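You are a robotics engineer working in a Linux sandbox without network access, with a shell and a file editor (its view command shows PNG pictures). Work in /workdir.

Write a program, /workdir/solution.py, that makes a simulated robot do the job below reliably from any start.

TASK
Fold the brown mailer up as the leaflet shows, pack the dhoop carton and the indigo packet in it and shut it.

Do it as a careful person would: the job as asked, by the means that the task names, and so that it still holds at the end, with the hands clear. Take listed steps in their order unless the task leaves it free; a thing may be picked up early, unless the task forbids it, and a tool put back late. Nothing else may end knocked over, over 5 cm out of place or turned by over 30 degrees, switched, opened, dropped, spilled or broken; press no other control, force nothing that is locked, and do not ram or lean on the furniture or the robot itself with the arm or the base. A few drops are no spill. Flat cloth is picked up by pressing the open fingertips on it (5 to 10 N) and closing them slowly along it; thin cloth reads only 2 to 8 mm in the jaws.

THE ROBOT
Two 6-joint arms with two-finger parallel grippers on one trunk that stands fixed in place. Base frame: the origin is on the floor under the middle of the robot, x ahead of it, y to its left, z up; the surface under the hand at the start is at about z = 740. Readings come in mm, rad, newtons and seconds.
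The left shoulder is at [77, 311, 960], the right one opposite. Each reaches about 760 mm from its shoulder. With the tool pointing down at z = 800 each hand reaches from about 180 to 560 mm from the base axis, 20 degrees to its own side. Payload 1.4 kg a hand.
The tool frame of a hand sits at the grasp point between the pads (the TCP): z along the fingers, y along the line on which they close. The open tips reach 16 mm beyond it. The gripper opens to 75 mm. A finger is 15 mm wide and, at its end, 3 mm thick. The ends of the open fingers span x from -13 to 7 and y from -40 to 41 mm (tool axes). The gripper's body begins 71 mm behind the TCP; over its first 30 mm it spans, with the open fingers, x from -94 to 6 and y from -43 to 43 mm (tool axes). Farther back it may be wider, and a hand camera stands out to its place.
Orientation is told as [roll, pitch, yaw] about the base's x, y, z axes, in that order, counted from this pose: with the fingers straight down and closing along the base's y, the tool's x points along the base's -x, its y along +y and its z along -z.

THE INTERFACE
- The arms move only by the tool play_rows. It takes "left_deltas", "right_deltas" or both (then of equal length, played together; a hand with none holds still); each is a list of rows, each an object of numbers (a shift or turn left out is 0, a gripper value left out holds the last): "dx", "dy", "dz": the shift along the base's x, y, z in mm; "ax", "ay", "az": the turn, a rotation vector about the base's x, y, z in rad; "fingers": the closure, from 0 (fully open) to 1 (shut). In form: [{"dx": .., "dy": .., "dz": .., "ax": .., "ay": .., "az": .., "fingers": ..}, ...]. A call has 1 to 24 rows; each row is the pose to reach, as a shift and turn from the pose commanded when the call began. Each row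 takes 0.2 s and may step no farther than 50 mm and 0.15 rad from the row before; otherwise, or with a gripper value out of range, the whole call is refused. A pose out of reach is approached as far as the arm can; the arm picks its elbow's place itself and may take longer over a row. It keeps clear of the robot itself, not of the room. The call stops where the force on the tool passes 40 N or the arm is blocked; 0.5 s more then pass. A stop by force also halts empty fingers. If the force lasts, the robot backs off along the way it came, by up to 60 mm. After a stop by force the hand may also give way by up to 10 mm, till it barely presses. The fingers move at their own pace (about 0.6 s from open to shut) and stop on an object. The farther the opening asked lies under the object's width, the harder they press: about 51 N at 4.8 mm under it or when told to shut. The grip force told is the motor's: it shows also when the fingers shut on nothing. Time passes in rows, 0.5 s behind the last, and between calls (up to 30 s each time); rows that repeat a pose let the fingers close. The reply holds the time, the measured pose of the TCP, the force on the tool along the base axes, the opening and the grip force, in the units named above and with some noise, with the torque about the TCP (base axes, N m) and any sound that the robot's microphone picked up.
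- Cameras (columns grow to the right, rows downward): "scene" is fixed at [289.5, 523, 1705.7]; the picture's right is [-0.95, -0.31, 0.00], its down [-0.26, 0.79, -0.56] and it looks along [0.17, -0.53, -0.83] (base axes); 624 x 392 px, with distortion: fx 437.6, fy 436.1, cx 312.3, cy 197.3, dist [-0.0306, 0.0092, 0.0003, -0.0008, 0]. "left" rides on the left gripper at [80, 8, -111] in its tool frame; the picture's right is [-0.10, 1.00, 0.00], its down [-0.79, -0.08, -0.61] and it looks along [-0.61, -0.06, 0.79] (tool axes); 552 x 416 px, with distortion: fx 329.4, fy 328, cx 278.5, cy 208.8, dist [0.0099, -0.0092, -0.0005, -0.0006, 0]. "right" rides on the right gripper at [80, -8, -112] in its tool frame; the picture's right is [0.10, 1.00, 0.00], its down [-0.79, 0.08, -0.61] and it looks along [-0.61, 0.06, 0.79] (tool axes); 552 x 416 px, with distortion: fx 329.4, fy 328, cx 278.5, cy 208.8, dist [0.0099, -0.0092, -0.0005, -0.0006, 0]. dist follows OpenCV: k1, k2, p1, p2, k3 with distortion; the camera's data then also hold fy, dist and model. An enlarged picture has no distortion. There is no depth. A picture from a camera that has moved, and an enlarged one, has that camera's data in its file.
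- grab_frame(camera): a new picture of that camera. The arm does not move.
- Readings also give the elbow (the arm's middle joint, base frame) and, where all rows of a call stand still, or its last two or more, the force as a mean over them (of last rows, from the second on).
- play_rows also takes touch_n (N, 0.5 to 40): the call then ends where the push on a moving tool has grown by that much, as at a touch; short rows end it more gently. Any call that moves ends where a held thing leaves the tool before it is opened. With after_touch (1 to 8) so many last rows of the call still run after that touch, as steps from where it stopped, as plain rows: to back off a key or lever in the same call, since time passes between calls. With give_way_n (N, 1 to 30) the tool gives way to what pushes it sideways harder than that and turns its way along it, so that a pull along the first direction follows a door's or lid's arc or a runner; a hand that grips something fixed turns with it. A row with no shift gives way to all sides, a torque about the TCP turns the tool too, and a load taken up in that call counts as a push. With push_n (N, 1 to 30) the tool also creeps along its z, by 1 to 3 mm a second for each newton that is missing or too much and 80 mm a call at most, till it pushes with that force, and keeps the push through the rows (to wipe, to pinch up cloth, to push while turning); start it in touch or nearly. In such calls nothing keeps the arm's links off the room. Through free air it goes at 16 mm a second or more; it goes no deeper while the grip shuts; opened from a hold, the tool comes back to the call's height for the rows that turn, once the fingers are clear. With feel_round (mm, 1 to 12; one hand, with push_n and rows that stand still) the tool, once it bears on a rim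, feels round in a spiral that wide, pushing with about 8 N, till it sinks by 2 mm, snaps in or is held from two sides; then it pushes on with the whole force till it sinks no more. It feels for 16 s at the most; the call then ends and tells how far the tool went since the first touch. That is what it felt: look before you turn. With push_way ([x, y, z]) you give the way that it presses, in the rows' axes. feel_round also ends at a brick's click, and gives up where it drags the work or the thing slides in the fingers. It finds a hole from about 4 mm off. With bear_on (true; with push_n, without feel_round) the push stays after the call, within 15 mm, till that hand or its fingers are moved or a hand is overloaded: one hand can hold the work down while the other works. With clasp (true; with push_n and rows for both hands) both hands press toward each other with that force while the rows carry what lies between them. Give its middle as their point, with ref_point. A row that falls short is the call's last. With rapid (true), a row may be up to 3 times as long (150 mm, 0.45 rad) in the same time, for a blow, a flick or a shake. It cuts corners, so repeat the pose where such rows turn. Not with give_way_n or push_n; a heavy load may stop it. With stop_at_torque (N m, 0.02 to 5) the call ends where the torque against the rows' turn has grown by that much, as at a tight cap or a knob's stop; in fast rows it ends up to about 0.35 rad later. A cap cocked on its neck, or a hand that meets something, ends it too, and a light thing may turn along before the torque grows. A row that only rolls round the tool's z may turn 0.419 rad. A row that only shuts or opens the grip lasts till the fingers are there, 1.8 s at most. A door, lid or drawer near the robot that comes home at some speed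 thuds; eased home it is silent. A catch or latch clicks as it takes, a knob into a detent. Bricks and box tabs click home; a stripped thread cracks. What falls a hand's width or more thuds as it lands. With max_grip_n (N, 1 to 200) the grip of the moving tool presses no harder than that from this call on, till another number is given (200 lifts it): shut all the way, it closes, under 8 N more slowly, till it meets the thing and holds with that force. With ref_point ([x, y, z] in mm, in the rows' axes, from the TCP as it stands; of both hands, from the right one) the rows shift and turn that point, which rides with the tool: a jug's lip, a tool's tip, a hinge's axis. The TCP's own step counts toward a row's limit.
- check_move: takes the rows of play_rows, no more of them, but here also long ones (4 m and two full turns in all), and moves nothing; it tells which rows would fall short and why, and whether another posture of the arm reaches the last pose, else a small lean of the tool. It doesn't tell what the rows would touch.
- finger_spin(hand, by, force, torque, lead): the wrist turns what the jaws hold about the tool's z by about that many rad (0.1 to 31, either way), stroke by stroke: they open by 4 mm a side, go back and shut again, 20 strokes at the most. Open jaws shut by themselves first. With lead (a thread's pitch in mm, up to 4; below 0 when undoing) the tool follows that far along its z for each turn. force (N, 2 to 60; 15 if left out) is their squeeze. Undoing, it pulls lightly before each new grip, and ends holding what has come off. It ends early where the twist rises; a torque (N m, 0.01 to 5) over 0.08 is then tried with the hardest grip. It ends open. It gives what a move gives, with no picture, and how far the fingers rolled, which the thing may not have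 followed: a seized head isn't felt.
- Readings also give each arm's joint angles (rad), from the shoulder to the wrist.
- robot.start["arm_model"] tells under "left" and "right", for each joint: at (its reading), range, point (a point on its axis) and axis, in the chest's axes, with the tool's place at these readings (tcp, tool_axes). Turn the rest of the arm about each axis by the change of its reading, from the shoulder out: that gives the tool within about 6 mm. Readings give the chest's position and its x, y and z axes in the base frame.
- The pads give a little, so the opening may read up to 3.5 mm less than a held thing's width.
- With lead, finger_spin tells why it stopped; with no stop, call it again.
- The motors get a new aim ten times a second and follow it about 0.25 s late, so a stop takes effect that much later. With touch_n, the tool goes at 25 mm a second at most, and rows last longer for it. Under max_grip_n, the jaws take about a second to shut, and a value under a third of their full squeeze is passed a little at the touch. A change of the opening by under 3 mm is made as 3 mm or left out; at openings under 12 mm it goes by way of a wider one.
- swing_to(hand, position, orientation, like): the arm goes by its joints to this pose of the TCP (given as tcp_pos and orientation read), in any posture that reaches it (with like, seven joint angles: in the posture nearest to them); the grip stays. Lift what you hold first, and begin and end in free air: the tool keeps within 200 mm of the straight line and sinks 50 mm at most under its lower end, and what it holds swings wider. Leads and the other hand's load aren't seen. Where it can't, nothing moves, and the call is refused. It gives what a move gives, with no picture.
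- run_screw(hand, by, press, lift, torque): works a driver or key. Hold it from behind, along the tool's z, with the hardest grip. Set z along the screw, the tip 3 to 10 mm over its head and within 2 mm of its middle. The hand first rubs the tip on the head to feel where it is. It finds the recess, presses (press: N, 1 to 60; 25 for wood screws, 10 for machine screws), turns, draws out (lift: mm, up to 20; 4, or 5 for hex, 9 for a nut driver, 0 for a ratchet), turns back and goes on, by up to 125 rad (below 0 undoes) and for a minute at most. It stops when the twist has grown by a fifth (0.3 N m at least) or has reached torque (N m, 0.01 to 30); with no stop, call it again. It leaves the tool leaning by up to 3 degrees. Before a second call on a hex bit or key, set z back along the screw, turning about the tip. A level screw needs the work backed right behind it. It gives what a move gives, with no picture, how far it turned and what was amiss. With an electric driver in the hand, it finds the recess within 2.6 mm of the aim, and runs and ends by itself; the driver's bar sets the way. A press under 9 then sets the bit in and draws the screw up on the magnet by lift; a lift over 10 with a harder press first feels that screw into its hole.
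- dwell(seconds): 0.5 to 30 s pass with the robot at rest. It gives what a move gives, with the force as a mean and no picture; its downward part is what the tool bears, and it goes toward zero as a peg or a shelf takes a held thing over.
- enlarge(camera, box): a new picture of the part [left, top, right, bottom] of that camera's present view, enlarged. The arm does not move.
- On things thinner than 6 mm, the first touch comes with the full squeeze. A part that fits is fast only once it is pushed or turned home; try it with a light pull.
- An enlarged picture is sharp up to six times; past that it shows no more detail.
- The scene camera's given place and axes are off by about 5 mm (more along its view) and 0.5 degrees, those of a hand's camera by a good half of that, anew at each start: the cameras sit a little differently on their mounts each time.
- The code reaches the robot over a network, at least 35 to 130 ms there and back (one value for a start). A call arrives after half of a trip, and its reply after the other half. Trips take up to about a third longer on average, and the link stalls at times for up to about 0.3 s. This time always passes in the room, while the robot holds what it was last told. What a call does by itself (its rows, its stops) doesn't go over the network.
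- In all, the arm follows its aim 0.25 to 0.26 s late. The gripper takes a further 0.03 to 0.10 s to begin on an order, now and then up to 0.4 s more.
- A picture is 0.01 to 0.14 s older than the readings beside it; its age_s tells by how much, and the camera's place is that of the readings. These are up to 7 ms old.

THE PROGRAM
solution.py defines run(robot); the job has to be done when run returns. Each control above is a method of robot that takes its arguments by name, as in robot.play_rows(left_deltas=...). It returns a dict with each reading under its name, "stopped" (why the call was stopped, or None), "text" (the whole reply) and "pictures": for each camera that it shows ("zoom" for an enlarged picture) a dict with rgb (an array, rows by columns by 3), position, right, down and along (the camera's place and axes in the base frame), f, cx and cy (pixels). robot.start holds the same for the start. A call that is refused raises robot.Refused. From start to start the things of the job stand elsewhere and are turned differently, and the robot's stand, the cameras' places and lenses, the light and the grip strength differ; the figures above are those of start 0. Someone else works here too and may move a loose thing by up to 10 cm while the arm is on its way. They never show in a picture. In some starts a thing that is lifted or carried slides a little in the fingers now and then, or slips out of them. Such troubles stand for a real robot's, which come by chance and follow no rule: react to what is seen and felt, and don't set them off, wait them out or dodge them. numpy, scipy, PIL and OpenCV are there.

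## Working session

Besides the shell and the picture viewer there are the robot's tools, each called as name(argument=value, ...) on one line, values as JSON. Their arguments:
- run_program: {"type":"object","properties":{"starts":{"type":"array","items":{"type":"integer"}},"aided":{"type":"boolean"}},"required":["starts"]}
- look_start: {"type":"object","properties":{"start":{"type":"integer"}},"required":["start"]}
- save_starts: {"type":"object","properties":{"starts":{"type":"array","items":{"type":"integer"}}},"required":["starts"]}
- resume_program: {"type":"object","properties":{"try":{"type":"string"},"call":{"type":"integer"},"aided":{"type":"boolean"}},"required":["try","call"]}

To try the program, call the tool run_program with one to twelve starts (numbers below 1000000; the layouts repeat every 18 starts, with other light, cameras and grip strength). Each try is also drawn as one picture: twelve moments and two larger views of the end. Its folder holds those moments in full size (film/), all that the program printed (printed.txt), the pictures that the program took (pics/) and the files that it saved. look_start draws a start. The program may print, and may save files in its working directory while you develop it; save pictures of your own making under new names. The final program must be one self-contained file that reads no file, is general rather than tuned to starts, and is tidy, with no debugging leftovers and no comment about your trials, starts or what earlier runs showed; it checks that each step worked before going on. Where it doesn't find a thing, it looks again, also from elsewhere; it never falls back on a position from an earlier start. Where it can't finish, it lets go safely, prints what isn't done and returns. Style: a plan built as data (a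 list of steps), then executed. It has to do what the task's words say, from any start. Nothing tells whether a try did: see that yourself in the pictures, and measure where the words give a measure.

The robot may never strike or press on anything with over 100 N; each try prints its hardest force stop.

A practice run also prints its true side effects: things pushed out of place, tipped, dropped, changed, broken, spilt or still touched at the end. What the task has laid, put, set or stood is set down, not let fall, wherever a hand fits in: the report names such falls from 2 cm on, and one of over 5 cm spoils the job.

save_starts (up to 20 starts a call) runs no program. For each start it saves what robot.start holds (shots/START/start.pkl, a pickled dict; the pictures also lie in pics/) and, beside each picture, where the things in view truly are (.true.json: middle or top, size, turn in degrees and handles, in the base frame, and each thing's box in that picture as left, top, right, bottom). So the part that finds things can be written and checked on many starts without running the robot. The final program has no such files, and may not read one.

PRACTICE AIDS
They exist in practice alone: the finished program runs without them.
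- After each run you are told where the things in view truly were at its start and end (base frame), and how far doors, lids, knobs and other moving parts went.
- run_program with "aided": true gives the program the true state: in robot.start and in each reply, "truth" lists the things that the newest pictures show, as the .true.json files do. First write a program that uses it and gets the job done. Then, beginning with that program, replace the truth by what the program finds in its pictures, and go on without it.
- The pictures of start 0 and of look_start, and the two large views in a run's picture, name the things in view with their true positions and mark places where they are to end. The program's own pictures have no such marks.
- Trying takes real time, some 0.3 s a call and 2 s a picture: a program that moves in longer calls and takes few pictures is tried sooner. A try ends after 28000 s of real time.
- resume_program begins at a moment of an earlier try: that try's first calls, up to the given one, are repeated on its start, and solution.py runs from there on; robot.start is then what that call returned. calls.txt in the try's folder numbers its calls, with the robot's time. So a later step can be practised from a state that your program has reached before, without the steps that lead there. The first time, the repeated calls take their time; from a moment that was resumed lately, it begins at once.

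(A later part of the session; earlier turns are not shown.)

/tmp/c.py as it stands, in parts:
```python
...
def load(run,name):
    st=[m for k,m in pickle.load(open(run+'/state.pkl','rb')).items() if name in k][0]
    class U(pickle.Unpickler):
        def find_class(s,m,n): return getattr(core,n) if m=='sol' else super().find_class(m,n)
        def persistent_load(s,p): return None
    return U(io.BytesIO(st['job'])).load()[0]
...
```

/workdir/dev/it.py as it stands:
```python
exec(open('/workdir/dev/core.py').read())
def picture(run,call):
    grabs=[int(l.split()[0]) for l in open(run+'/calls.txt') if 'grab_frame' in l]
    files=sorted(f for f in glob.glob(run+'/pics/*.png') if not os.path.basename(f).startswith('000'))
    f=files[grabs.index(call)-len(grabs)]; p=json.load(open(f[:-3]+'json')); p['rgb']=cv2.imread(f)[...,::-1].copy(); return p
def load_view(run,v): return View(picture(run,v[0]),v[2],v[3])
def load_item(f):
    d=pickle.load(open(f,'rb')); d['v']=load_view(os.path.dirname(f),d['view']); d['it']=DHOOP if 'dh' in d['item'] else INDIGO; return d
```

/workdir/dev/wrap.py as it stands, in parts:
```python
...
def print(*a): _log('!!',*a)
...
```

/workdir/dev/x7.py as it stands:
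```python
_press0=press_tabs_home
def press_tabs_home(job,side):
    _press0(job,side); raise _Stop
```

```bash
cd /workdir && cat dev/wrap.py; ./b "runs/113_start119:fold the left side wall@213" spy=1 in=roll_inner_wall,press_tabs_home +dev/x7.py; ./ev 113_start119 205 224 left
```

```text
# ======================= development wrapper =======================
import sys as _sys, types as _types, pickle as _pickle, io as _io, os as _os, time as _time, traceback as _tb, base64 as _b64, zlib as _zlib
_m=_types.ModuleType('sol'); _m.__dict__.update(globals()); _sys.modules['sol']=_m
for _c in list(globals().values()):
    if isinstance(_c,type) and _c.__module__==Trouble.__module__ and _c is not Trouble: _c.__module__='sol'
_NAME={'front':'front wall','back':'back wall','lid':'lid','flap':'tuck flap'}; _SH={'front':'F','back':'B','lid':'L','flap':'T'}
for _s in SIDES:
    for _k,_n,_h in(('front_ear','front ear','fe'),('back_ear','back ear','be'),('wing','lid wing','w'),('outer','outer wall','o'),('top','wall top','t'),('inner','inner wall','i')):
        _NAME[f'{_s}_{_k}']=f'{_s} {_n}'; _SH[f'{_s}_{_k}']=_s[0]+_h
def _log(*a):
    open('log.txt','a').write(' '.join(str(np.round(x,1).tolist()) if isinstance(x,(np.ndarray,float,np.floating)) else str(x) for x in a)+'\n')
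def _where():
    f=[x for x in _tb.extract_stack() if x.filename==_tb.extract_stack()[-1].filename and not x.name.startswith(('_','<')) and x.name not in('g','play','move','travel','run','carry_out','look','look_over','set_jaws')]
    return '/'.join(x.name for x in f[-2:])
def print(*a): _log('!!',*a)
_REPLAY=_pickle.loads(_zlib.decompress(_b64.b64decode(REPLAY))) if REPLAY else []
def _record(r,kind,value):
    if not r.dry: _pickle.dump((r.calls,kind,value),open('events.pkl','ab'))
def _replayed(r,kind):
    r.calls,k,value=_REPLAY.pop(0); assert k==kind,(r.calls,k,kind); _record(r,k,value)
    if not _REPLAY: _log('-- live after call',r.calls)
    return value
class _Proxy:
    def __init__(s,r): s.r=r; s.start=r.start; s.Refused=r.Refused; s.calls=0; s.fresh={}; s.shape=None; s.dry=type(r).__name__=='Fake'
    def __getattr__(s,k):
        f=getattr(s.r,k)
        def g(**kw):
            if _REPLAY: return _replayed(s,k)
            s.calls+=1; r=f(**kw)
            if k!='grab_frame': _record(s,k,{a:b for a,b in r.items() if a not in('pictures','truth','arm_model')})
            if k=='grab_frame':
                for t in r.get('truth',[]): s.fresh[t['name'].replace('brown mailer ','').strip('{}')]=t
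            else:
                s.fresh={}
                extra=[l for l in r['text'].split('\n') if not l.startswith(('clock','left_','right_','chest','left joints','right joints','stops so far'))]
                if extra and k!='dwell': _log('  >>',s.calls,_where(),' | '.join(extra)[:260])
            return r
        return g
def _true_shape(T,guess):
    H={n:T[k] for n,k in _NAME.items() if k in T}
    if not H: return None
    g=Shape(guess,**{n:t['now'] for n,t in H.items()}); free=PLACE+[n for n in CREASES if n not in H]; free.remove('pitch')
    def make(x): return g.but(pitch=x[0],**dict(zip(free,x[1:])))
    def err(x):
        s=make(x); e=[(x[1:][5:]-[g[n] for n in free[5:]])*.02,[x[3]*.1]]
        for n,t in H.items():
            p=PANELS[n]; ax=s.axes(n)@(p.outward[1],-p.outward[0],0); o=np.array(p.outline); u=(o[0,0]+o[-1,0])/2 if p.crease[0]==0 else p.crease[0]
            d=s.point(n,u,p.crease[1])-t['pivot']; a=np.array(t['axis']); a=a*np.sign(a@ax)
            if 'ear' in n or 'wing' in n: d=d-ax*(d@ax)
            e+=[d,(ax-a)*100]
        return np.concatenate(e)
    return make(least_squares(err,[g['pitch']+.01]+[g[n] for n in free]).x),set(H)
def _text(s,seen=None,ref=None):
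    t='%.0f,%.0f,%.0f y%.1f p%.0f r%.0f '%tuple(s[n] for n in PLACE)
    return t+' '.join('%s=%.0f'%(_SH[n],s[n])+('(%+.0f)'%(ref[n]-s[n]) if ref and abs(ref[n]-s[n])>2.5 else '') for n in CREASES if (abs(s[n])>1.5 or ref and abs(ref[n])>2.5) and (seen is None or n in seen))
def _truth(job,guess):
    r=job.hands.robot; t=_true_shape(r.fresh,Shape(r.shape or guess,**{n:guess[n] for n in PLACE}))
    if t: r.shape=t[0]
    return t
def _spy(job,tag=''):
    r=job.hands.robot
    if r.dry or _REPLAY or not OPT.get('spy'): return
    r.grab_frame(camera='scene'); t=_truth(job,job.box)
    if t:
        s=t[0]; tabs=[f'{h[0]}tab v%.1f z%.1f o%.1f t%.1f'%(*np.abs(apply(np.linalg.inv(s.frame('floor'))@s.frame(h+'_inner'),(0,SIDES[h]*(INNER_V+65.8),1.5))[1:]),s[h+'_outer'],s[h+'_top']) for h in SIDES if s[h+'_inner']+s[h+'_top']>140 and h not in job.latched]
        _log('   spy',tag,*(['F%.1f B%.1f z%.0f r%.0f'%(s['front'],s['back'],s['z'],s['roll'])]+tabs if tabs and OPT.get('tabs') else [_text(*t)]))
_views=[]; _view0=Eyes.view
def _view(s,side):
    if _REPLAY: return None
    v=_view0(s,side); _views.append((s.robot.calls,side,v.camera.copy(),[p.astype('f4') for p in s.hands.parts(side)[:-3]+s.hands.parts(OTHER[side])])); return v
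_look0=Job.look
def _look(job,*a,**k):
    r=job.hands.robot
    if _REPLAY:
        box,fit=_replayed(r,'look'); job.box=Shape(box)
        if isinstance(fit,str): raise Trouble(fit)
        return fit
    try: fit=_look1(job,*a,**k)
    except Trouble as e: _record(r,'look',(dict(job.box),str(e))); raise
    _record(r,'look',(dict(job.box),fit and _types.SimpleNamespace(quality=fit.quality,seen=fit.seen))); return fit
def _look1(job,expected=None,*a,**k):
    r=job.hands.robot; expected=expected or job.box; _views.clear(); t0=_time.time(); fit=bad=None
    try: fit=_look0(job,expected,*a,**k)
    except Trouble as e: bad=e
    t=_truth(job,job.box); q='q%.2f n%d'%(fit.quality,fit.seen.sum()) if fit else 'FAILED'
    if t: d=np.linalg.inv(t[0].ground)@job.box.ground; _log(' look',r.calls,_where(),q,'err[%.1f %.1f %.1f]'%(d[0,3],d[1,3],job.box['yaw']-t[0]['yaw']),_text(*t,job.box))
    else: _log(' look',r.calls,_where(),q,'est',_text(job.box))
    _pickle.dump(dict(views=list(_views),expected=dict(expected),doubts={a:b for a,b in k.items() if a!='others'},where=_where(),got=dict(job.box),truth=t and dict(t[0]),seen=t and t[1],things=r.fresh,holds=list(job.holds)),open('look%04d.pkl'%r.calls,'wb'))
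    if t and OPT.get('truth') and (bad or OPT['truth']>1 or np.hypot(*d[:2,3])>12): _log('  (truth used)'); job.box=Shape(job.box,**{n:t[0][n] for n in['x','y','yaw',*t[1]]}); return fit
    if bad: raise bad
    return fit
_find0=find_in_view
def find_in_view(view,item,near):
    if _REPLAY: return _replayed(_RB[0],'item')
    P=_find0(view,item,near); r=_RB[0]; _record(r,'item',P); t=r.fresh.get(item.name); s='none'
    if P is not None: s='%.0f,%.0f y%.0f'%(*P[:2,3],np.degrees(np.arctan2(P[1,0],P[0,0])))
    if t: s+=' true %s y%s t%s'%(t['centre'],t.get('yaw'),t.get('tilt'))
    _log(' item',r.calls,_where(),item.name[:5],s); _pickle.dump(dict(view=_views[-1],item=item.name,got=P,truth=t),open('item%04d.pkl'%r.calls,'wb')); return P
_RB=[]; _share0=share_inside
def share_inside(view,item,box):
    r=_RB[0]
    if _REPLAY: return _replayed(r,'share')
    x=1 if r.dry else _share0(view,item,box); _record(r,'share',x); t=r.fresh.get(item.name); _log(' inside',r.calls,item.name[:5],'%.2f'%x,t and 'true %s y%s t%s'%(apply(np.linalg.inv(box.ground),t['centre']).round(),t.get('yaw'),t.get('tilt'))); return x
_play0=Hands.play
def _play(s,stations,*a,**k):
    _play0(s,stations,*a,**k)
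    if OPT.get('spy',0)>1 and OPT.get('in','') in _where(): _spy(s.robot.job)
    if OPT.get('moves') and not s.robot.dry and not _REPLAY and OPT.get('in','') in _where(): _log('    mv',s.robot.calls,_where(),*[x for h in stations for x in(h[0],apply(np.linalg.inv(s.robot.job.box.ground)@s.tool(h),(0,0,TIP)).round().astype(int),'e',(s.read_pose(h)-s.commanded[h])[:3,3].round().astype(int),'F',np.round(s.readings[h+'_ft_force']).astype(int),'w%.1f g%.0f'%(s.opening(h),s.readings[h+'_grip_force']))])
_wait0=Hands.wait
def _wait(s,sec): _wait0(s,sec); _spy(s.robot.job,'wait')
Eyes.view,Job.look,Hands.play,Hands.wait=_view,_look,_play,_wait
_solve0=solve_calibration; Arm.base=np.eye(4)
def solve_calibration(*a):
    r=_solve0(*a); _log(' cal',len(r[3]),r[3],{h:np.degrees(o.offsets).round(1).tolist() for h,o in r[0].items()},_text(r[2])); return r
Item.__hash__=lambda s:hash(s.name); Item.__eq__=lambda a,b:a.name==b.name
class _Pk(_pickle.Pickler):
    def persistent_id(s,o): return 'robot' if isinstance(o,_Proxy) else None
_marks={}; _carry0=carry_out; _Job0=Job; _run0=run
class _Stop(BaseException): pass
def carry_out(job,step):
    r=job.hands.robot; r.job=job
    if STATE and not _marks and (OPT.get('at') or STATE['name']) not in step.name: return True
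    f=_io.BytesIO(); job.hands.readings={k:v for k,v in job.hands.readings.items() if k not in('pictures','truth','arm_model')}; mh=job.__dict__.pop('mishaps'); _Pk(f).dump((job,r.shape)); job.mishaps=mh
    _marks[step.name]=dict(name=step.name,calls=r.calls,job=f.getvalue()); _pickle.dump(_marks,open('state.pkl','wb'))
    if OPT.get('stop') and OPT['stop'] in step.name: raise _Stop
    _log('==',step.name,'call',r.calls,'t=%.0f'%job.hands.readings['clock'],'real %.0f'%(_time.time()-_T0))
    if r.dry: r.r.step=step.name; r.r.job=job
    return _carry0(job,step)
def Job(robot):
    if not STATE: return _Job0(robot)
    u=_pickle.Unpickler(_io.BytesIO(STATE['job'])); u.persistent_load=lambda p:robot; job,robot.shape=u.load(); robot.calls=STATE['calls']
    job.__dict__={'cleared':set(),'items':{},'packed':[],'load':None,**job.__dict__,'mishaps':(Trouble,robot.Refused)}
    _it={i.name:i for i in(DHOOP,INDIGO)}; job.items={_it[k.name]:v for k,v in job.items.items()}; job.packed=[_it[k.name] for k in job.packed]
    if robot.dry: robot.r.place(job)
    return job
def run(robot):
    global _T0; _T0=_time.time()
    _RB[:]=[_Proxy(robot)]
    try: _run0(_RB[0])
    except _Stop: _log('stopped')
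    except Exception as e: _log('CRASH',repr(e),' < '.join('%s:%d'%(x.name,x.lineno) for x in _tb.extract_tb(e.__traceback__)[::-1][:5])); _sys.stdout.write('CRASH')
    _log('end real %.0f'%(_time.time()-_T0))
resume runs/113_start119 213 fold the left side wall
205 t453.4 l [374,135,795] F[0,1,-1] w51.9 g0 
206 t455.8 l [373,76,821] F[0,2,0] w51.8 g0 
207 t457.3 l [373,66,816] F[1,1,6] w52.0 g1 
208 t458.7 l [373,66,814] F[0,4,10] w52.1 g1 
209 t459.9 l [374,63,810] F[1,3,10] w52.2 g2 
210 t461.1 l [374,62,802] F[0,0,6] w52.2 g1 
211 t462.3 l [374,63,798] F[0,-1,8] w52.2 g2 
212 t465.3 l [375,50,809] F[-3,2,2] w51.9 g0 
213 t466.5 l [374,41,809] F[-2,2,1] w49.0 g0 
214 t467.9 l [375,36,800] F[-2,1,2] w39.9 g0 
215 t469.1 l [375,34,794] F[1,1,2] w32.1 g0 
216 t470.3 l [375,36,788] F[0,1,4] w22.3 g2 
217 t472.0 l [376,37,790] F[0,2,0] w15.6 g47 stopped in row 2 (left hand): the held thing left the tool; 
218 t472.8 l [376,37,788] F[-3,4,6] w15.5 g46 
219 t474.0 l [375,34,778] F[-2,2,3] w19.8 g2 
220 t475.9 l [375,38,778] F[0,0,5] w8.5 g52 
221 t478.2 l [376,38,778] F[0,0,0] w17.5 g0 
222 t480.1 l [406,40,771] F[1,-2,0] w17.6 g0 
223 t482.1 l [406,40,771] F[0,-1,0] w8.4 g52 
224 t483.6 l [406,40,771] F[0,-1,1] w9.1 g8 
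```

```bash
cd /workdir && ./b "runs/113_start119:fold the left side wall@205" spy=2 tabs=1 moves=1 +dev/x7.py
```

```text
resume runs/113_start119 205 fold the left side wall
```

resume_program(try="runs/113_start119", call=205, aided=true)

```text
start 119: the program ran to its end; ended at 495 s after 49 calls; force stops 0; side effects: order box is still touched; order box right front ear is still touched; order box right back ear is still touched; order box right side is still touched; order box left side is still touched; order box left inner is still touched; picture: runs/114_start119/film.png
truly, at the start (base frame, mm): brown mailer middle [275.0, -99.0, 741.0], turned -75.0 degrees; dhoop carton middle [391.0, 204.0, 749.0], turned -109.0 degrees; brown mailer inside top [278.0, -98.0, 743.0], turned -75.0 degrees; indigo packet middle [533.0, -332.0, 751.0], turned 0.0 degrees; brown mailer left outer wall middle [241.0, 22.0, 741.0], turned to -0.0 degrees (shut 90.0, open 0.0); brown mailer left wall top middle [232.0, 57.0, 741.0], turned to 0.0 degrees (shut 90.0, open 0.0); brown mailer left back ear middle [329.0, 35.0, 741.0], turned to 0.0 degrees (shut 90.0, open 0.0); brown mailer left inner wall middle [222.0, 91.0, 741.0], turned to 0.0 degrees (shut 90.0, open 0.0); brown mailer left front ear middle [160.0, -11.0, 741.0], turned to -0.0 degrees (shut 90.0, open 0.0); brown mailer back wall middle [361.0, -75.0, 741.0], turned to -0.0 degrees (shut 90.0, open 0.0); brown mailer left lid wing middle [417.0, 50.0, 741.0], turned to 0.0 degrees (shut 90.0, open 0.0); brown mailer front wall middle [189.0, -123.0, 741.0], turned to 0.0 degrees (shut 90.0, open 0.0); brown mailer lid middle [445.0, -52.0, 741.0], turned to -0.0 degrees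 (shut 90.0, open 0.0); brown mailer right back ear middle [389.0, -187.0, 741.0], turned to 0.0 degrees (shut 90.0, open 0.0); brown mailer right outer wall middle [308.0, -221.0, 741.0], turned to -0.0 degrees (shut 90.0, open 0.0); brown mailer right inner wall middle [327.0, -289.0, 741.0], turned to 0.0 degrees (shut 90.0, open 0.0)
truly, at the end (base frame, mm): brown mailer middle [389.0, -49.0, 742.0], turned -88.0 degrees; dhoop carton middle [479.0, 217.0, 749.0], turned -109.0 degrees; brown mailer inside top [393.0, -49.0, 743.0], turned -88.0 degrees; indigo packet middle [533.0, -332.0, 751.0], turned 0.0 degrees; brown mailer left back ear middle [417.0, 42.0, 774.0], turned to 89.5 degrees (shut 90.0, open 0.0); brown mailer left outer wall middle [385.0, 45.0, 775.0], turned to 89.6 degrees (shut 90.0, open 0.0); brown mailer left inner wall middle [385.0, 38.0, 776.0], turned to 95.9 degrees (shut 90.0, open 0.0); brown mailer right front ear middle [357.0, -141.0, 775.0], turned to 87.7 degrees (shut 90.0, open 0.0); brown mailer right back ear middle [424.0, -138.0, 773.0], turned to 87.9 degrees (shut 90.0, open 0.0); brown mailer right outer wall middle [394.0, -175.0, 741.0], turned to 0.2 degrees (shut 90.0, open 0.0); brown mailer left wall top middle [385.0, 41.0, 808.0], turned to 84.5 degrees (shut 90.0, open 0.0); brown mailer right wall top middle [395.0, -210.0, 742.0], turned to 2.4 degrees (shut 90.0, open 0.0); brown mailer back wall middle [446.0, -47.0, 775.0], turned to 89.0 degrees (shut 90.0, open 0.0); brown mailer right inner wall middle [396.0, -240.0, 761.0], turned to 33.8 degrees (shut 90.0, open 0.0); brown mailer front wall middle [329.0, -51.0, 774.0], turned to 83.3 degrees (shut 90.0, open 0.0); brown mailer left lid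 wing middle [477.0, 60.0, 850.0], turned to -1.3 degrees (shut 90.0, open 0.0)
truly, parts that move: brown mailer left outer wall turns from 90 (shut) to 0 (open) degrees: -0 at the start, -5.4 to 90.4 on the way, 89.6 at the end; brown mailer left wall top turns from 90 (shut) to 0 (open) degrees: 0 at the start, 0 to 85.4 on the way, 84.5 at the end; brown mailer left back ear turns from 90 (shut) to 0 (open) degrees: 0 at the start, -19.4 to 144.9 on the way, 89.5 at the end; brown mailer left inner wall turns from 90 (shut) to 0 (open) degrees: 0 at the start, 0 to 110.3 on the way, 95.9 at the end; brown mailer left front ear turns from 90 (shut) to 0 (open) degrees: -0 at the start, -6 to 145.1 on the way, 89.3 at the end; brown mailer back wall turns from 90 (shut) to 0 (open) degrees: -0 at the start, -0 to 144.8 on the way, 89 at the end; brown mailer left lid wing turns from 90 (shut) to 0 (open) degrees: 0 at the start, -1.7 to 1.6 on the way, -1.3 at the end; brown mailer front wall turns from 90 (shut) to 0 (open) degrees: 0 at the start, -1.5 to 138.9 on the way, 83.3 at the end
```

```bash
cd /workdir && d=$(ls -d runs/*|tail -1); sed -n '/live after/,$p' $d/log.txt | cut -c1-150 | paste - - | sed 's/  */ /g' | cut -c1-220
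```

```text
-- live after call 205	 spy 388,-49,-0 y2.4 p0 r0 F=83 B=89 lfe=87 lbe=86 lo=43 lt=2 li=33 rfe=88 rbe=88 rt=2 ri=34
 mv 206 fold_side/roll_inner_wall l [-6, 175, 41] e [-1, 0, 1] F [0, 1, -1] w51.9 g0	 spy 388,-49,0 y2.4 p0 r0 F=83 lfe=89 lbe=89 lo=86 lt=2 li=33 rfe=88 rbe=88 rt=2 ri=34
 mv 208 fold_side/roll_inner_wall l [-7, 115, 66] e [-2, 3, 0] F [-2, 2, 0] w51.8 g0	 spy 388,-49,-0 y2.4 p-0 r-0 F=83 lfe=90 lbe=90 lo=90 lt=10 li=47 rfe=88 rbe=88 rt=2 ri=34
 mv 210 fold_side/roll_inner_wall l [-8, 106, 61] e [9, -3, 15] F [-2, 3, 6] w51.9 g0	 spy 388,-49,-0 y2.4 p-0 r-0 F=83 lfe=90 lbe=90 lo=90 lt=14 li=55 rfe=88 rbe=88 rt=2 ri=34
 mv 212 fold_side/roll_inner_wall l [-8, 105, 60] e [16, -8, 26] F [0, 4, 9] w52.1 g1	 spy 388,-49,-0 y2.4 p-0 r-0 F=83 lfe=90 lbe=90 lo=90 lt=28 li=62 rfe=88 rbe=88 rt=2 ri=34
 mv 214 fold_side/roll_inner_wall l [-8, 103, 57] e [20, -15, 31] F [1, 3, 10] w52.1 g1	 spy 388,-49,-0 y2.4 p-0 r0 F=83 lfe=90 lbe=90 lo=90 lt=68 li=56 rfe=88 rbe=88 rt=2 ri=34
 mv 216 fold_side/roll_inner_wall l [-7, 101, 50] e [20, -21, 32] F [0, 0, 8] w52.2 g2	 spy F83.1 B89.0 z-0 r-0 ltab v48.4 z15.2 o88.3 t84.8
 mv 218 fold_side/roll_inner_wall l [-7, 102, 43] e [22, -26, 32] F [0, -2, 8] w52.2 g3	 spy 388,-49,-0 y2.4 p0 r-0 F=83 lfe=87 lbe=88 lo=78 lt=62 li=43 rfe=88 rbe=88 rt=2 ri=34
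 mv 220 fold_side/roll_inner_wall l [-7, 89, 55] e [0, 0, 1] F [1, -1, 0] w51.9 g0	 spy 388,-49,-0 y2.4 p0 r-0 F=83 B=89 lfe=88 lbe=89 lo=80 lt=62 li=44 rfe=88 rbe=88 rt=2 ri=34
 mv 222 fold_side/roll_inner_wall l [-8, 81, 54] e [0, 1, 4] F [-1, 2, 1] w49.0 g0	 spy 388,-49,-0 y2.4 p0 r-0 F=83 B=89 lfe=96 lbe=89 lo=87 lt=66 li=53 rfe=88 rbe=88 rt=2 ri=34
 mv 224 fold_side/roll_inner_wall l [-8, 78, 48] e [2, -4, 11] F [-1, 2, 3] w40.0 g0	 spy F83.1 B89.0 z-0 r-0 ltab v50.3 z13.9 o88.6 t82.1
 mv 226 fold_side/roll_inner_wall l [-7, 79, 35] e [4, -4, 8] F [-1, 2, 2] w30.5 g1	 spy F83.1 B89.0 z-0 r-0 ltab v62.7 z6.5 o88.8 t85.4
 mv 228 fold_side/roll_inner_wall l [-6, 82, 30] e [5, -5, 10] F [2, -1, 1] w24.2 g1	 spy F83.1 B89.0 z-0 r-0 ltab v71.3 z3.6 o89.0 t84.8
 mv 230 fold_side/roll_inner_wall l [-7, 84, 28] e [5, -8, 11] F [-1, 2, 4] w18.1 g7	 spy F83.1 B89.0 z-0 r-0 ltab v70.8 z3.8 o89.0 t84.2
 mv 232 fold_side/roll_inner_wall l [-5, 83, 18] e [3, -6, 6] F [-1, 0, 2] w22.2 g0	 spy F83.1 B89.0 z-0 r-0 ltab v87.0 z3.1 o89.9 t69.7
 mv 234 fold_side/roll_inner_wall l [-5, 88, 18] e [2, -2, 6] F [1, 0, 2] w8.6 g52	 spy F83.1 B89.0 z0 r-0 ltab v85.5 z3.2 o89.9 t69.4
 mv 236 press_tabs_home/press_tabs_home l [-6, 88, 17] e [2, -1, 5] F [-1, 0, 1] w16.6 g0	 spy F83.1 B89.0 z-0 r-0 ltab v85.4 z3.2 o89.9 t69.3
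 mv 238 press_tabs_home/press l [31, 91, 19] e [-2, 1, -3] F [1, 0, -1] w16.6 g0	 spy F83.1 B88.9 z0 r0 ltab v87.1 z2.4 o89.8 t76.0
 mv 240 press_tabs_home/press_tabs_home l [31, 89, 20] e [-2, -1, -2] F [1, -1, 0] w8.6 g52	 spy F83.1 B88.9 z0 r0 ltab v87.0 z2.5 o89.8 t75.9
 mv 242 press_tabs_home/press_tabs_home l [31, 90, 20] e [-2, 0, -2] F [2, -2, 0] w9.2 g8	 spy F83.1 B88.9 z-0 r-0 ltab v87.0 z2.4 o89.8 t76.0
 mv 244 press_tabs_home/press l [30, 89, 18] e [17, -12, 24] F [-2, 2, 7] w9.2 g9	 spy F83.1 B88.9 z-0 r-0 ltab v87.1 z2.1 o89.8 t79.4
 mv 246 press_tabs_home/press l [29, 88, 16] e [29, -9, 37] F [-1, 4, 13] w9.3 g9	 >> 247 press/play_once heard: click, click
 spy F83.1 B88.9 z-0 r-0 ltab v86.8 z1.9 o90.1 t80.2	 mv 248 press_tabs_home/press l [28, 87, 16] e [37, -5, 45] F [-3, 7, 19] w9.5 g5
 spy F83.1 B88.9 z-0 r-0 ltab v86.2 z1.7 o90.4 t82.0	 mv 250 press_tabs_home/press l [27, 86, 15] e [43, -3, 51] F [-2, 10, 23] w10.0 g8
 spy F83.2 B88.9 z-0 r-0 ltab v86.2 z1.5 o90.4 t83.9	 mv 252 press_tabs_home/press l [27, 86, 14] e [49, 0, 57] F [-4, 13, 26] w10.1 g8
 spy F83.3 B89.0 z0 r0 ltab v87.1 z1.5 o89.6 t84.5	 mv 254 press_tabs_home/press l [32, 90, 19] e [-1, 0, -5] F [1, -2, 0] w9.3 g4
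stopped	end real 125
```

```bash
cd /workdir && for s in 119 118 110 112 106 107 108 109 111 113 121 122; do echo "$s: $(grep 'look.*hold_walls_upright' runs/113_start$s/log.txt | grep -o 'look [0-9]*\| q[0-9.]*\| n[0-9]*\|err\[[^]]*\]\| [FB]=[0-9]*\(([-+0-9]*)\)\?' | tr '\n' ' ' | sed 's/look/\n   look/g' | tail -n +2 | awk 'NR%2==0')"; done
```

```text
119:    look 191  q0.83  n297 err[0.0 -0.2 -0.3]  F=83  B=89 
118:    look 192  q0.86  n288 err[-0.4 -0.0 -0.4]  F=90  B=86 
   look 207  q0.85  n281 err[-0.6 -1.1 -0.2]  F=83  B=87 
110:    look 222  q0.82  n270 err[-0.5 -0.3 0.5]  F=90  B=86 
   look 238  q0.86  n312 err[-1.1 -0.3 0.5]  F=83  B=89 
112:    look 194  q0.86  n311 err[-0.2 0.4 0.2]  F=86  B=88 
106:    look 215  q0.84  n320 err[0.8 -0.8 0.5]  F=88  B=87 
107:    look 253  q0.86  n318 err[1.3 -1.2 0.3]  F=86  B=89 
108:    look 215  q0.85  n337 err[0.4 0.7 -0.3]  F=87  B=85 
109:    look 196  q0.85  n314 err[-0.1 0.5 0.0]  F=87  B=88 
111:    look 175  q0.88  n291 err[1.4 -1.2 0.5]  F=86  B=88 
   look 225  q0.85  n277 err[2.4 -1.7 0.5]  F=88  B=87 
113:    look 196  q0.87  n315 err[-0.5 0.3 0.2]  F=90  B=86 
   look 212  q0.81  n288 err[-0.6 0.1 0.3]  F=85  B=87 
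121:    look 194  q0.86  n303 err[0.9 1.3 0.3]  F=88  B=88 
122:    look 195  q0.86  n293 err[0.6 -0.4 0.3]  F=85  B=86 
```

```bash
cd /workdir && cat > dev/fb.py <<'E'
import glob,pickle,sys,numpy as np
for d in sorted(sum((glob.glob(f'runs/{n}*') for n in sys.argv[1:]),[])):
    out=[]
    for f in sorted(glob.glob(d+'/look*.pkl')):
        L=pickle.load(open(f,'rb'))
        if 'hold_walls_upright' in L['where'] and L['truth']:
            g,t=L['got'],L['truth']
            out.append(('H' if len(L['views'])==1 else 'r')+'%s F%.1f/%.1f B%.1f/%.1f'%(f[-7:-4],g['front'],t['front'],g['back'],t['back']))
    print(d[5:],' | '.join(out))
E
python3 dev/fb.py 103 111 113; cat dev/lk.py | head -40
```

```text
103_start36 r204 F82.0/83.2 B78.9/78.6 | H213 F87.9/86.6 B88.5/87.4
103_start37 
103_start38 r210 F81.7/83.1 B78.1/77.8 | H222 F87.7/86.5 B87.2/86.5
103_start39 
103_start40 
103_start50 r183 F82.4/83.3 B78.0/77.7 | H191 F90.7/89.7 B87.0/86.0 | r197 F85.3/83.4 B79.0/78.9 | H207 F85.2/83.2 B89.2/88.2
103_start64 r183 F84.8/83.2 B78.9/78.5 | H192 F85.5/83.8 B88.7/88.0
103_start65 r186 F81.8/82.9 B77.5/77.2 | H195 F87.7/86.0 B88.5/87.7
111_start41 r187 F85.4/83.3 B78.8/78.6 | H199 F90.7/89.9 B86.8/85.7 | r205 F85.5/83.4 B79.7/79.6 | H214 F87.8/86.0 B88.5/87.5 | r254 F87.0/85.8 B87.0/86.7 | H263 F88.3/87.7 B89.6/88.9 | r285 F87.8/86.8 B87.5/87.1 | H295 F89.0/88.9 B90.0/89.3 | r301 F89.7/88.8 B89.6/89.1 | H311 F90.7/91.1 B91.9/91.1 | r317 F91.7/90.8 B91.1/90.6 | H328 F90.9/91.3 B92.2/91.3 | r334 F92.3/91.3 B91.6/91.1 | H346 F90.7/91.3 B92.2/91.3 | r352 F92.1/91.3 B91.6/91.1 | H364 F90.8/91.3 B92.2/91.3
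111_start42 r196 F85.4/83.5 B79.4/79.3 | H208 F89.1/88.2 B84.0/83.0 | r214 F85.7/83.5 B80.6/80.3 | H223 F89.1/88.1 B89.5/88.8
111_start43 r183 F84.7/83.0 B77.9/77.9 | H193 F87.8/86.6 B87.9/86.8
111_start44 r165 F82.2/83.1 B77.5/77.6 | H174 F90.4/90.0 B87.0/86.2 | r180 F85.3/83.2 B78.4/78.3 | H189 F87.7/86.5 B87.5/86.7 | r229 F85.4/83.1 B78.1/78.4 | H238 F88.3/88.0 B87.8/87.1
111_start45 r220 F85.2/83.1 B77.3/77.3 | H229 F90.0/88.6 B87.1/86.3 | r235 F82.1/83.2 B78.7/78.4 | H244 F86.9/85.2 B88.9/88.3
111_start51 r167 F85.3/83.4 B78.1/77.8 | H177 F89.7/89.3 B86.3/85.8 | r183 F85.3/83.4 B79.0/79.0 | H192 F88.5/87.1 B87.9/87.4
111_start55 r185 F82.2/83.5 B78.5/78.6 | H194 F90.1/89.1 B86.1/85.5 | r200 F85.7/83.5 B79.7/79.6 | H208 F86.1/84.4 B88.4/87.8
111_start57 r165 F81.6/82.7 B77.6/77.1 | H175 F87.4/86.0 B88.6/87.8
111_start58 r187 F85.6/83.4 B79.4/79.1 | H196 F85.8/84.5 B88.1/87.3
113_start106 r207 F82.2/83.1 B78.4/78.3 | H215 F89.2/87.9 B87.7/87.2
113_start107 r245 F85.1/83.0 B77.1/77.2 | H253 F86.9/86.5 B89.5/88.8
113_start108 r205 F85.3/83.1 B79.5/79.5 | H215 F87.9/86.7 B86.4/85.1
113_start109 r188 F85.4/83.2 B79.3/79.0 | H196 F88.2/87.3 B88.7/87.9
113_start110 r211 F85.1/83.1 B77.9/77.9 | H222 F90.9/90.2 B86.0/85.5 | r228 F85.1/83.2 B78.9/79.1 | H238 F85.3/83.1 B89.5/89.1
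113_start111 r165 F81.8/82.6 B77.6/77.4 | H175 F86.7/85.5 B88.6/87.9 | r215 F84.0/82.6 B78.2/78.4 | H225 F88.0/87.6 B87.8/87.4
113_start112 r185 F82.0/83.2 B78.4/78.5 | H194 F87.7/86.2 B88.6/87.7
113_start113 r186 F82.5/83.4 B77.6/77.6 | H196 F91.0/89.8 B87.2/86.4 | r202 F85.6/83.4 B78.8/78.8 | H212 F87.1/85.2 B87.6/86.6
113_start118 r183 F85.7/83.4 B77.8/77.8 | H192 F91.0/90.2 B86.6/86.1 | r198 F85.7/83.4 B79.0/79.0 | H207 F85.5/83.4 B87.6/87.2
113_start119 r183 F84.5/82.9 B78.9/78.6 | H191 F85.4/83.1 B89.6/88.9
113_start121 r185 F85.1/83.3 B78.8/78.5 | H194 F89.0/88.0 B89.0/88.3
113_start122 r183 F84.7/82.9 B77.6/77.8 | H195 F86.6/84.7 B87.2/86.4
"""python3 dev/lk.py runs/NNN call : overlay of a look (got, truth) -> /tmp/a.png"""
import sys; sys.path.insert(0,'/workdir/dev')
from it import *
def views_of(run,call):
    d=pickle.load(open(f'{run}/look{call:04d}.pkl','rb')); return d,[load_view(run,v) for v in d['views']]
if __name__=='__main__':
    run=glob.glob(sys.argv[1]+'*')[-1]; d,V=views_of(run,int(sys.argv[2]))
    sheet([overlay(v,Shape(d['got'])) for v in V],2)
```

```bash
cd /workdir && cat src/c_vision.py
```

```text
# ---------------------------------------------------------------------------------------------------
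# Seeing the mailer
# ---------------------------------------------------------------------------------------------------

BLANK_CORNER, BLANK_CELL = vec(-125, -232), 0.5


def blank_map():
    """The panel at each spot of the flat blank, -1 beside it."""
    labels = np.full((930, 840), -1, np.int16)
    for index, panel in enumerate(PANELS.values()):
        cv2.fillPoly(labels, [np.round((panel.outline - BLANK_CORNER) / BLANK_CELL).astype(np.int32)], index)
    return labels


def blank_edges():
    """Rows of points on the panels' edges: panel, u, v, outward direction, and the crease there or -1."""
    rows = []
    for name, panel in PANELS.items():
        outline = np.array(panel.outline, float)
        middle = outline.mean(axis=0)
        joined = [other for other in CREASES if name in (other, PANELS[other].parent)]
        for a, b in zip(outline, np.roll(outline, -1, axis=0)):
            length = np.linalg.norm(b - a)
            normal = vec(b[1] - a[1], a[0] - b[0]) / length
            normal *= np.sign(normal @ (a - middle))
            on = [INDEX[other] for other in joined
                  if np.abs(([a, b] - vec(*PANELS[other].crease)) @ PANELS[other].outward).max() < 0.1]
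            count = int(length / 5)
            for k in range(count):
                rows.append((INDEX[name], *(a + (b - a) * (k + 0.5) / count), *normal, on[0] if on else -1))
    return np.array(rows)


BLANK_MAP, BLANK_EDGES = blank_map(), blank_edges()


def ramp(values, low, high):
    return np.clip((values - low) / (high - low), 0, 1)


def sample(image, pixels, outside=0):
    flat = pixels.reshape(len(pixels), -1, 2).astype(np.float32)
    return cv2.remap(image, flat, None, cv2.INTER_LINEAR, borderValue=outside).reshape(pixels.shape[:-1])


def camera_pose(picture):
    axes = np.column_stack([picture['right'], picture['down'], picture['along']])
    return pose(Rotation.from_matrix(axes).as_matrix(), picture['position'])


class View:
    """A picture without distortion or colour cast, its camera's pose, and what the robot hides in it."""

    def __init__(self, picture, camera, robot_parts):
        self.camera = camera
        self.focal = vec(picture['f'], picture.get('fy', picture['f']))
        self.centre = vec(picture['cx'], picture['cy'])
        lens = np.vstack([np.column_stack([np.diag(self.focal), self.centre]), Z])
        rgb = cv2.undistort(picture['rgb'], lens, np.array(picture.get('dist', [0.0] * 5)))
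        rgb = cv2.GaussianBlur(rgb.astype(np.float32), (0, 0), 0.7)
        self.hidden = self.robot_mask(rgb, robot_parts)
        self.rgb = rgb = rgb / self.colour_cast(rgb)
        red, green, blue = np.moveaxis(rgb, 2, 0)
        self.light = np.log(red + green + 10)
        self.warmth = red - blue
        saturation = self.warmth / (red + blue + 6)
        hue = (green - blue) / np.maximum(self.warmth, 1)
        self.card = (ramp(saturation, 0.1, 0.2) * ramp(saturation, 0.66, 0.56)
                     * ramp(hue, 0.3, 0.38) * ramp(hue, 0.8, 0.7))
        grid = np.stack(np.meshgrid(np.arange(3, rgb.shape[1], 6), np.arange(3, rgb.shape[0], 6)), -1).reshape(-1, 2)
        grid = grid[self.hidden[grid[:, 1], grid[:, 0]] == 0]
        self.grid = self.rays(grid), self.card[grid[:, 1], grid[:, 0]], self.light[grid[:, 1], grid[:, 0]]

    def robot_mask(self, rgb, parts):
        mask = np.zeros(rgb.shape[:2], np.float32)
        for part in parts:
            pixels, depth = self.project(part)
            if depth.min() > 5:
                cv2.fillConvexPoly(mask, cv2.convexHull(pixels.clip(-5000, 5000).astype(np.int32)), 1)
        near = cv2.dilate(mask, np.ones((31, 31)))
        black = (rgb.max(axis=2) < 70) & (np.ptp(rgb, axis=2) < 12)
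        return cv2.dilate(np.maximum(mask, near * black), np.ones((7, 7)))

    def colour_cast(self, rgb):
        """The tint of the grey table."""
        colours = rgb[::4, ::4][self.hidden[::4, ::4] == 0]
        grey = colours[(np.ptp(colours, axis=1) < 0.3 * colours.max(axis=1)) & (colours[:, 0] < 1.12 * colours[:, 2])
                       & (colours.min(axis=1) > 50) & (colours.max(axis=1) < 235)]
        if len(grey) < 200:
            return np.ones(3, np.float32)
        return np.median(grey / grey.mean(axis=1, keepdims=True), axis=0)

    def project(self, points):
        local = (points - self.camera[:3, 3]) @ self.camera[:3, :3]
        return local[:, :2] / np.maximum(local[:, 2:], 1) * self.focal + self.centre, local[:, 2]

    def rays(self, pixels):
        return np.column_stack([(pixels - self.centre) / self.focal, np.ones(len(pixels))])

    def on_level(self, pixels, height):
        rays = self.rays(pixels) @ self.camera[:3, :3].T
        return self.camera[:3, 3] + rays * (height - self.camera[2, 3]) / np.minimum(rays[:, 2:], -0.01)

    def panels_hit(self, shape, rays):
        """The nearest panel along each ray, or -1."""
        seen_from = np.linalg.inv(shape.frames) @ self.camera
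        eyes, ways = seen_from[:, :3, 3:], seen_from[:, :3, :3] @ rays.T
        faces = np.where(eyes[:, 2] > HALF_CARD, 2 * HALF_CARD, 0)
        depth = (faces - eyes[:, 2]) / np.where(np.abs(ways[:, 2]) < 1e-6, 1e-6, ways[:, 2])
        u, v = (((eyes[:, k] + depth * ways[:, k] - BLANK_CORNER[k]) / BLANK_CELL + 0.5)
                .clip(0, BLANK_MAP.shape[1 - k] - 1).astype(int) for k in (0, 1))
        depth[(BLANK_MAP[v, u] != np.arange(len(PANELS))[:, None]) | (depth < 0)] = np.inf
        return np.where(np.isfinite(depth.min(axis=0)), depth.argmin(axis=0), -1)

    def shades(self, shape):
        """The panel under each grid point, and the mean brightness of each panel."""
        rays, card, light = self.grid
        panels = self.panels_hit(shape, rays)
        sums, counts = (np.bincount(panels + 1, values, len(PANELS) + 1)[1:] for values in (card * light, card))
        return panels, np.where(counts > 2, sums / (counts + 1e-6), np.nan)

    def mismatch(self, shape):
        """How many grid points the shape leaves unexplained: card beside it, or no even card on it."""
        _, card, light = self.grid
        panels, shades = self.shades(shape)
        uneven = np.nan_to_num(np.minimum(((light - shades[panels]) / 0.35) ** 2, 1), nan=0.5)
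        return np.where(panels < 0, card, 1 - card + 0.6 * card * uneven).sum()


class Edges:
    """The edges of a shape that should show in a view, and how strongly the picture has one nearby."""

    def __init__(self, view, shape, reach):
        self.view = view
        self.panel, crease = BLANK_EDGES[:, [0, 5]].T.astype(int)
        outward = np.column_stack([BLANK_EDGES[:, 3:5], np.zeros(len(crease))])
        facings = np.sign((np.linalg.inv(shape.frames) @ view.camera[:, 3])[:, 2] - HALF_CARD)
        faces, facing = shape.frames[:, :3, 2] * facings[:, None], facings[self.panel]
        folds = np.array([0] + [shape[name] for name in CREASES] + [0])[crease].clip(-110, 110)
        mitre = facing * HALF_CARD * np.tan(np.radians(folds) / 2)
        self.local = np.column_stack([BLANK_EDGES[:, 1:3], HALF_CARD * (1 + facing)]) - outward * mitre[:, None]

        pixels, depth = view.project(self.points(shape))
        along, out = (view.project(self.points(shape, way))[0] - pixels for way in (np.cross(outward, Z), outward))
        along /= np.linalg.norm(along, axis=1, keepdims=True) + 1e-9
        normal = along[:, ::-1] * (1, -1)
        normal *= np.sign((normal * out).sum(axis=1, keepdims=True))
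        inside, outside = (view.panels_hit(shape, view.rays(pixels + k * normal)) for k in (-2.5, 3.5))
        shades = view.shades(shape)[1]
        contrast = np.nan_to_num(shades[self.panel] - shades[outside])
        contrast[(faces[self.panel] * faces[outside]).sum(axis=1) > 0.88] = 0
        shows = ((depth > 30) & (inside == self.panel) & ((outside < 0) | (np.abs(contrast) > 0.15))
                 & (sample(view.hidden, pixels[:, None] + normal[:, None] * [[-4], [0], [4]], 1).max(axis=1) < 0.1))

        self.panel, self.local = self.panel[shows], self.local[shows]
        self.pixels, self.normal = pixels[shows], normal[shows]
        self.offsets = np.arange(-reach, reach + 0.1, 0.5)
        self.strength = np.zeros((0, len(self.offsets)))
        if shows.any():
            self.strength = self.edge_strength(along[shows], outside[shows] < 0, np.sign(contrast[shows]))

    def points(self, shape, shift=0):
        frames = shape.frames[self.panel]
        return np.einsum('nij,nj->ni', frames[:, :3, :3], self.local + shift) + frames[:, :3, 3]

    def edge_strength(self, along, outline, polarity):
        def profile(image, shift):
            line = self.pixels[:, None] + self.normal[:, None] * (self.offsets + shift)[:, None]
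            return sum(sample(image, line + k * along[:, None]) for k in (-1.5, 0, 1.5)) / 3

        view = self.view
        card_in, card_out = profile(view.card, -3), profile(view.card, 4)
        warmth = (profile(view.warmth, -1) - profile(view.warmth, 1)) / (np.abs(profile(view.warmth, -3)) + 10)
        light = (profile(view.light, -1) - profile(view.light, 1)) * polarity[:, None]
        strength = np.where(outline[:, None], 2 * warmth * (1 - card_out), 4 * light * card_out) * card_in
        clear = 1 - np.maximum(profile(view.hidden, -3), profile(view.hidden, 3))
        return np.tanh(np.maximum(strength, 0)) * clear

    def positions(self, shape):
        """How far along its normal each point has moved in the picture."""
        return ((self.view.project(self.points(shape))[0] - self.pixels) * self.normal).sum(axis=1)

    def match(self, shape, spread):
        """For each point, the way to the likeliest edge in the picture, and that edge's strength."""
        positions = self.positions(shape)
        peaks = (self.strength >= np.roll(self.strength, 1, 1)) & (self.strength > np.roll(self.strength, -1, 1))
        peaks[:, [0, -1]] = False
        score = self.strength * peaks / (1 + ((self.offsets - positions[:, None]) / (2 * spread)) ** 2)
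        rows, best = np.arange(len(score)), score.argmax(axis=1).clip(1, len(self.offsets) - 2)
        before, at, after = (self.strength[rows, best + k] for k in (-1, 0, 1))
        fine = 0.25 * np.clip((before - after) / np.minimum(before - 2 * at + after, -1e-6), -1, 1)
        return self.offsets[best] + fine - positions, at * peaks[rows, best] * (at > 0.15)

    def camera_slopes(self, shape):
        """The points' motion along their normals for a shift and a turn of the camera."""
        points = self.points(shape)
        pixels = self.view.project(points)[0]
        shift = np.column_stack([((self.view.project(points - axis * 0.1)[0] - pixels) * self.normal).sum(axis=1) * 10
                                 for axis in (X, Y, Z)])
        return np.hstack([shift, np.cross(points - self.view.camera[:3, 3], shift)])


def scan_table(views, shape, reach):
    """The shape, shifted by up to `reach` and turned, where it explains the pictures best."""
    shifts = np.arange(-reach, reach + 1, 40)
    trials = (shape.but(x=shape['x'] + x, y=shape['y'] + y, yaw=shape['yaw'] + yaw)
              for x, y, yaw in product(shifts, shifts, range(-40, 41, 20)))
    return min(trials, key=lambda trial: sum(view.mismatch(trial) for view in views))


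def search_shape(views, shape, expected, doubts, scales):
    """Coarse fit: tries steps in each value of the shape for as long as they explain more of the pictures."""
    def cost(trial):
        straying = sum(np.log1p(((trial[name] - expected[name]) / doubt) ** 2) for name, doubt in doubts.items())
        return sum(view.mismatch(trial) for view in views) + 1.5 * straying

    loose = [name for name, doubt in doubts.items() if doubt > 2]
    moves = [{name: 0.5 if name in ('yaw', 'roll') else 1} for name in loose]
    moves += [{PANELS[name].parent: 1, name: -1} for name in loose if name in PANELS and PANELS[name].parent in loose]
    best = cost(shape)
    for scale, move, sign in product(scales, moves, (1, -1)):
        for _ in range(4):
            trial = shape.but(**{name: shape[name] + sign * scale * share for name, share in move.items()})
            if (value := cost(trial)) >= best:
                break
            shape, best = trial, value
    return shape, best


@dataclass
class Fit:
    shape: Shape
    quality: float             # the share of the expected edge points that were found
    seen: np.ndarray           # the number of edge points found on each panel
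    information: np.ndarray    # what the pictures alone tell about the values that were fitted


def fit_edges(views, shape, expected, doubts, camera_doubt):
    """Fine fit of the shape's values named in `doubts`, and of each view's camera pose, to the edges."""
    names, given = list(doubts), [view.camera for view in views]
    prior = np.r_[[doubts[name] for name in names], np.tile(camera_doubt, len(views))] ** -2.0
    for reach, spread in ((16, 6), (10, 3), (6, 1.5), (4, 0.8)):
        all_edges = [Edges(view, shape, reach) for view in views]
        for _ in range(3):
            trials = [shape.but(**{name: shape[name] + 0.01}) for name in names]
            information, pull = np.zeros((len(prior),) * 2), np.zeros(len(prior))
            found = []
            for k, edges in enumerate(all_edges):
                ways, strength = edges.match(shape, spread)
                positions = edges.positions(shape)
                slopes = np.zeros((len(ways), len(prior)))
                for column, trial in enumerate(trials):
                    slopes[:, column] = (edges.positions(trial) - positions) * 100
                slopes[:, len(names) + 6 * k:][:, :6] = edges.camera_slopes(shape)
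                weights = strength / (1 + (ways / spread) ** 2) / (2 * spread) ** 2
                information += slopes.T @ (slopes * weights[:, None])
                pull += slopes.T @ (weights * ways)
                found.append(edges.panel[(strength > 0) & (np.abs(ways) < 2)])
            strayed = np.concatenate([[shape[name] - expected[name] for name in names],
                                      *(difference(view.camera, camera) for view, camera in zip(views, given))])
            step = np.linalg.solve(information + np.diag(prior), pull - prior * strayed)
            shape = shape.but(**{name: shape[name] + change for name, change in zip(names, step)})
            for view, twist in zip(views, step[len(names):].reshape(-1, 6)):
                view.camera = nudged(view.camera, twist)
    seen = np.bincount(np.concatenate(found), minlength=len(PANELS))
    return Fit(shape, seen.sum() / (10 + sum(len(edges.panel) for edges in all_edges)), seen, information)
```

```bash
cd /workdir && for d in runs/103_* runs/111_* runs/113_*; do echo "$(basename $d) $(grep 'look.*\(fold_side\|bring_to_middle\|shut_lid\|fold_wings\|lies_inside\)' $d/log.txt | grep -v 'hold_walls\|raise_outer' | grep -o ' [lr]t=[0-9]*' | tr -d '\n' | sed 's/ lt=/ /g; s/ rt=/\//g')"; done; grep -n "click" runs/103_start38/log.txt | cut -c1-120
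```

```text
103_start36  89 89/89 89/89 89/89 89/89 89/89 89/89 89/89
103_start37 
103_start38  89 88/80 87/80 87/80 87/80 87/80 87/80 87/80 87/80
103_start39 
103_start40 
103_start50  88 87/90 87/90 87/90 87/90 87/89 87/89 87/89
103_start64  88 86/90 85/90 85/90 85/90 85/90 85/90 85/90 85/90
103_start65  89 88/89 87/89 87/89 87/89 87/89 87/89 87/89 87/89 87/89
111_start41 
111_start42  90 89/89 88/89 88/89 88/89 88/89 88/89 88/89 88/89
111_start43  90 88/89 88/89 88/89 88/89 88/89 88/89 88/89 88/89 88/89
111_start44  90 89/89 89/89 89/89 89/89 89/89 89/89 89/89 89/89
111_start45  89 88/89 88/89 88/89 88/89 88/89 88/89 88/89
111_start51  90 89/89 89/89 89/89 89/89 89/89 89/89 89/89
111_start55  89 88/90 88/90 88/90 88/90 88/89 88/89 88/89
111_start57  90 89/89 89/89 89/89 89/89 89/89 89/89 89/89 89/89
111_start58  89 88/90 88/90 88/90 88/90 88/90 88/90 88/90 88/90
113_start106  89 88/89 88/89 88/89 88/89 88/89 88/89 88/89
113_start107  89 88/90 88/90 88/90 88/90 88/90 88/90 88/90
113_start108  89 88/90 88/90 88/90 88/90 88/90 88/90 88/90
113_start109  89 88/89 88/89 88/89 88/89 88/89 88/89 88/89
113_start110  86 85/89 85/89 85/89 85/89 85/89 85/89 85/89 85/89
113_start111  90 89/88 89/88 89/88 89/88 89/88 89/88 89/88
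113_start112  90 88/89 88/89 88/89 88/89 88/89 88/89 88/89
113_start113  89 88/89 88/89 88/89 88/89 88/89 88/89 88/89
113_start118  86 84/89 83/89 83/89 83/89 83/89 83/89 83/89 83/89
113_start119  82 80/89 79/89 79/89 79/89 79/89 79/89 79/89 79/89
113_start121  89 88/89 88/89 88/89 88/89 88/89 88/88 88/88
113_start122  89 88/89 88/89 88/89 88/89 88/89 88/89 88/89
39:  >> 256 press/play_once heard: click, click
43:  >> 304 press/play_once heard: click, click
```

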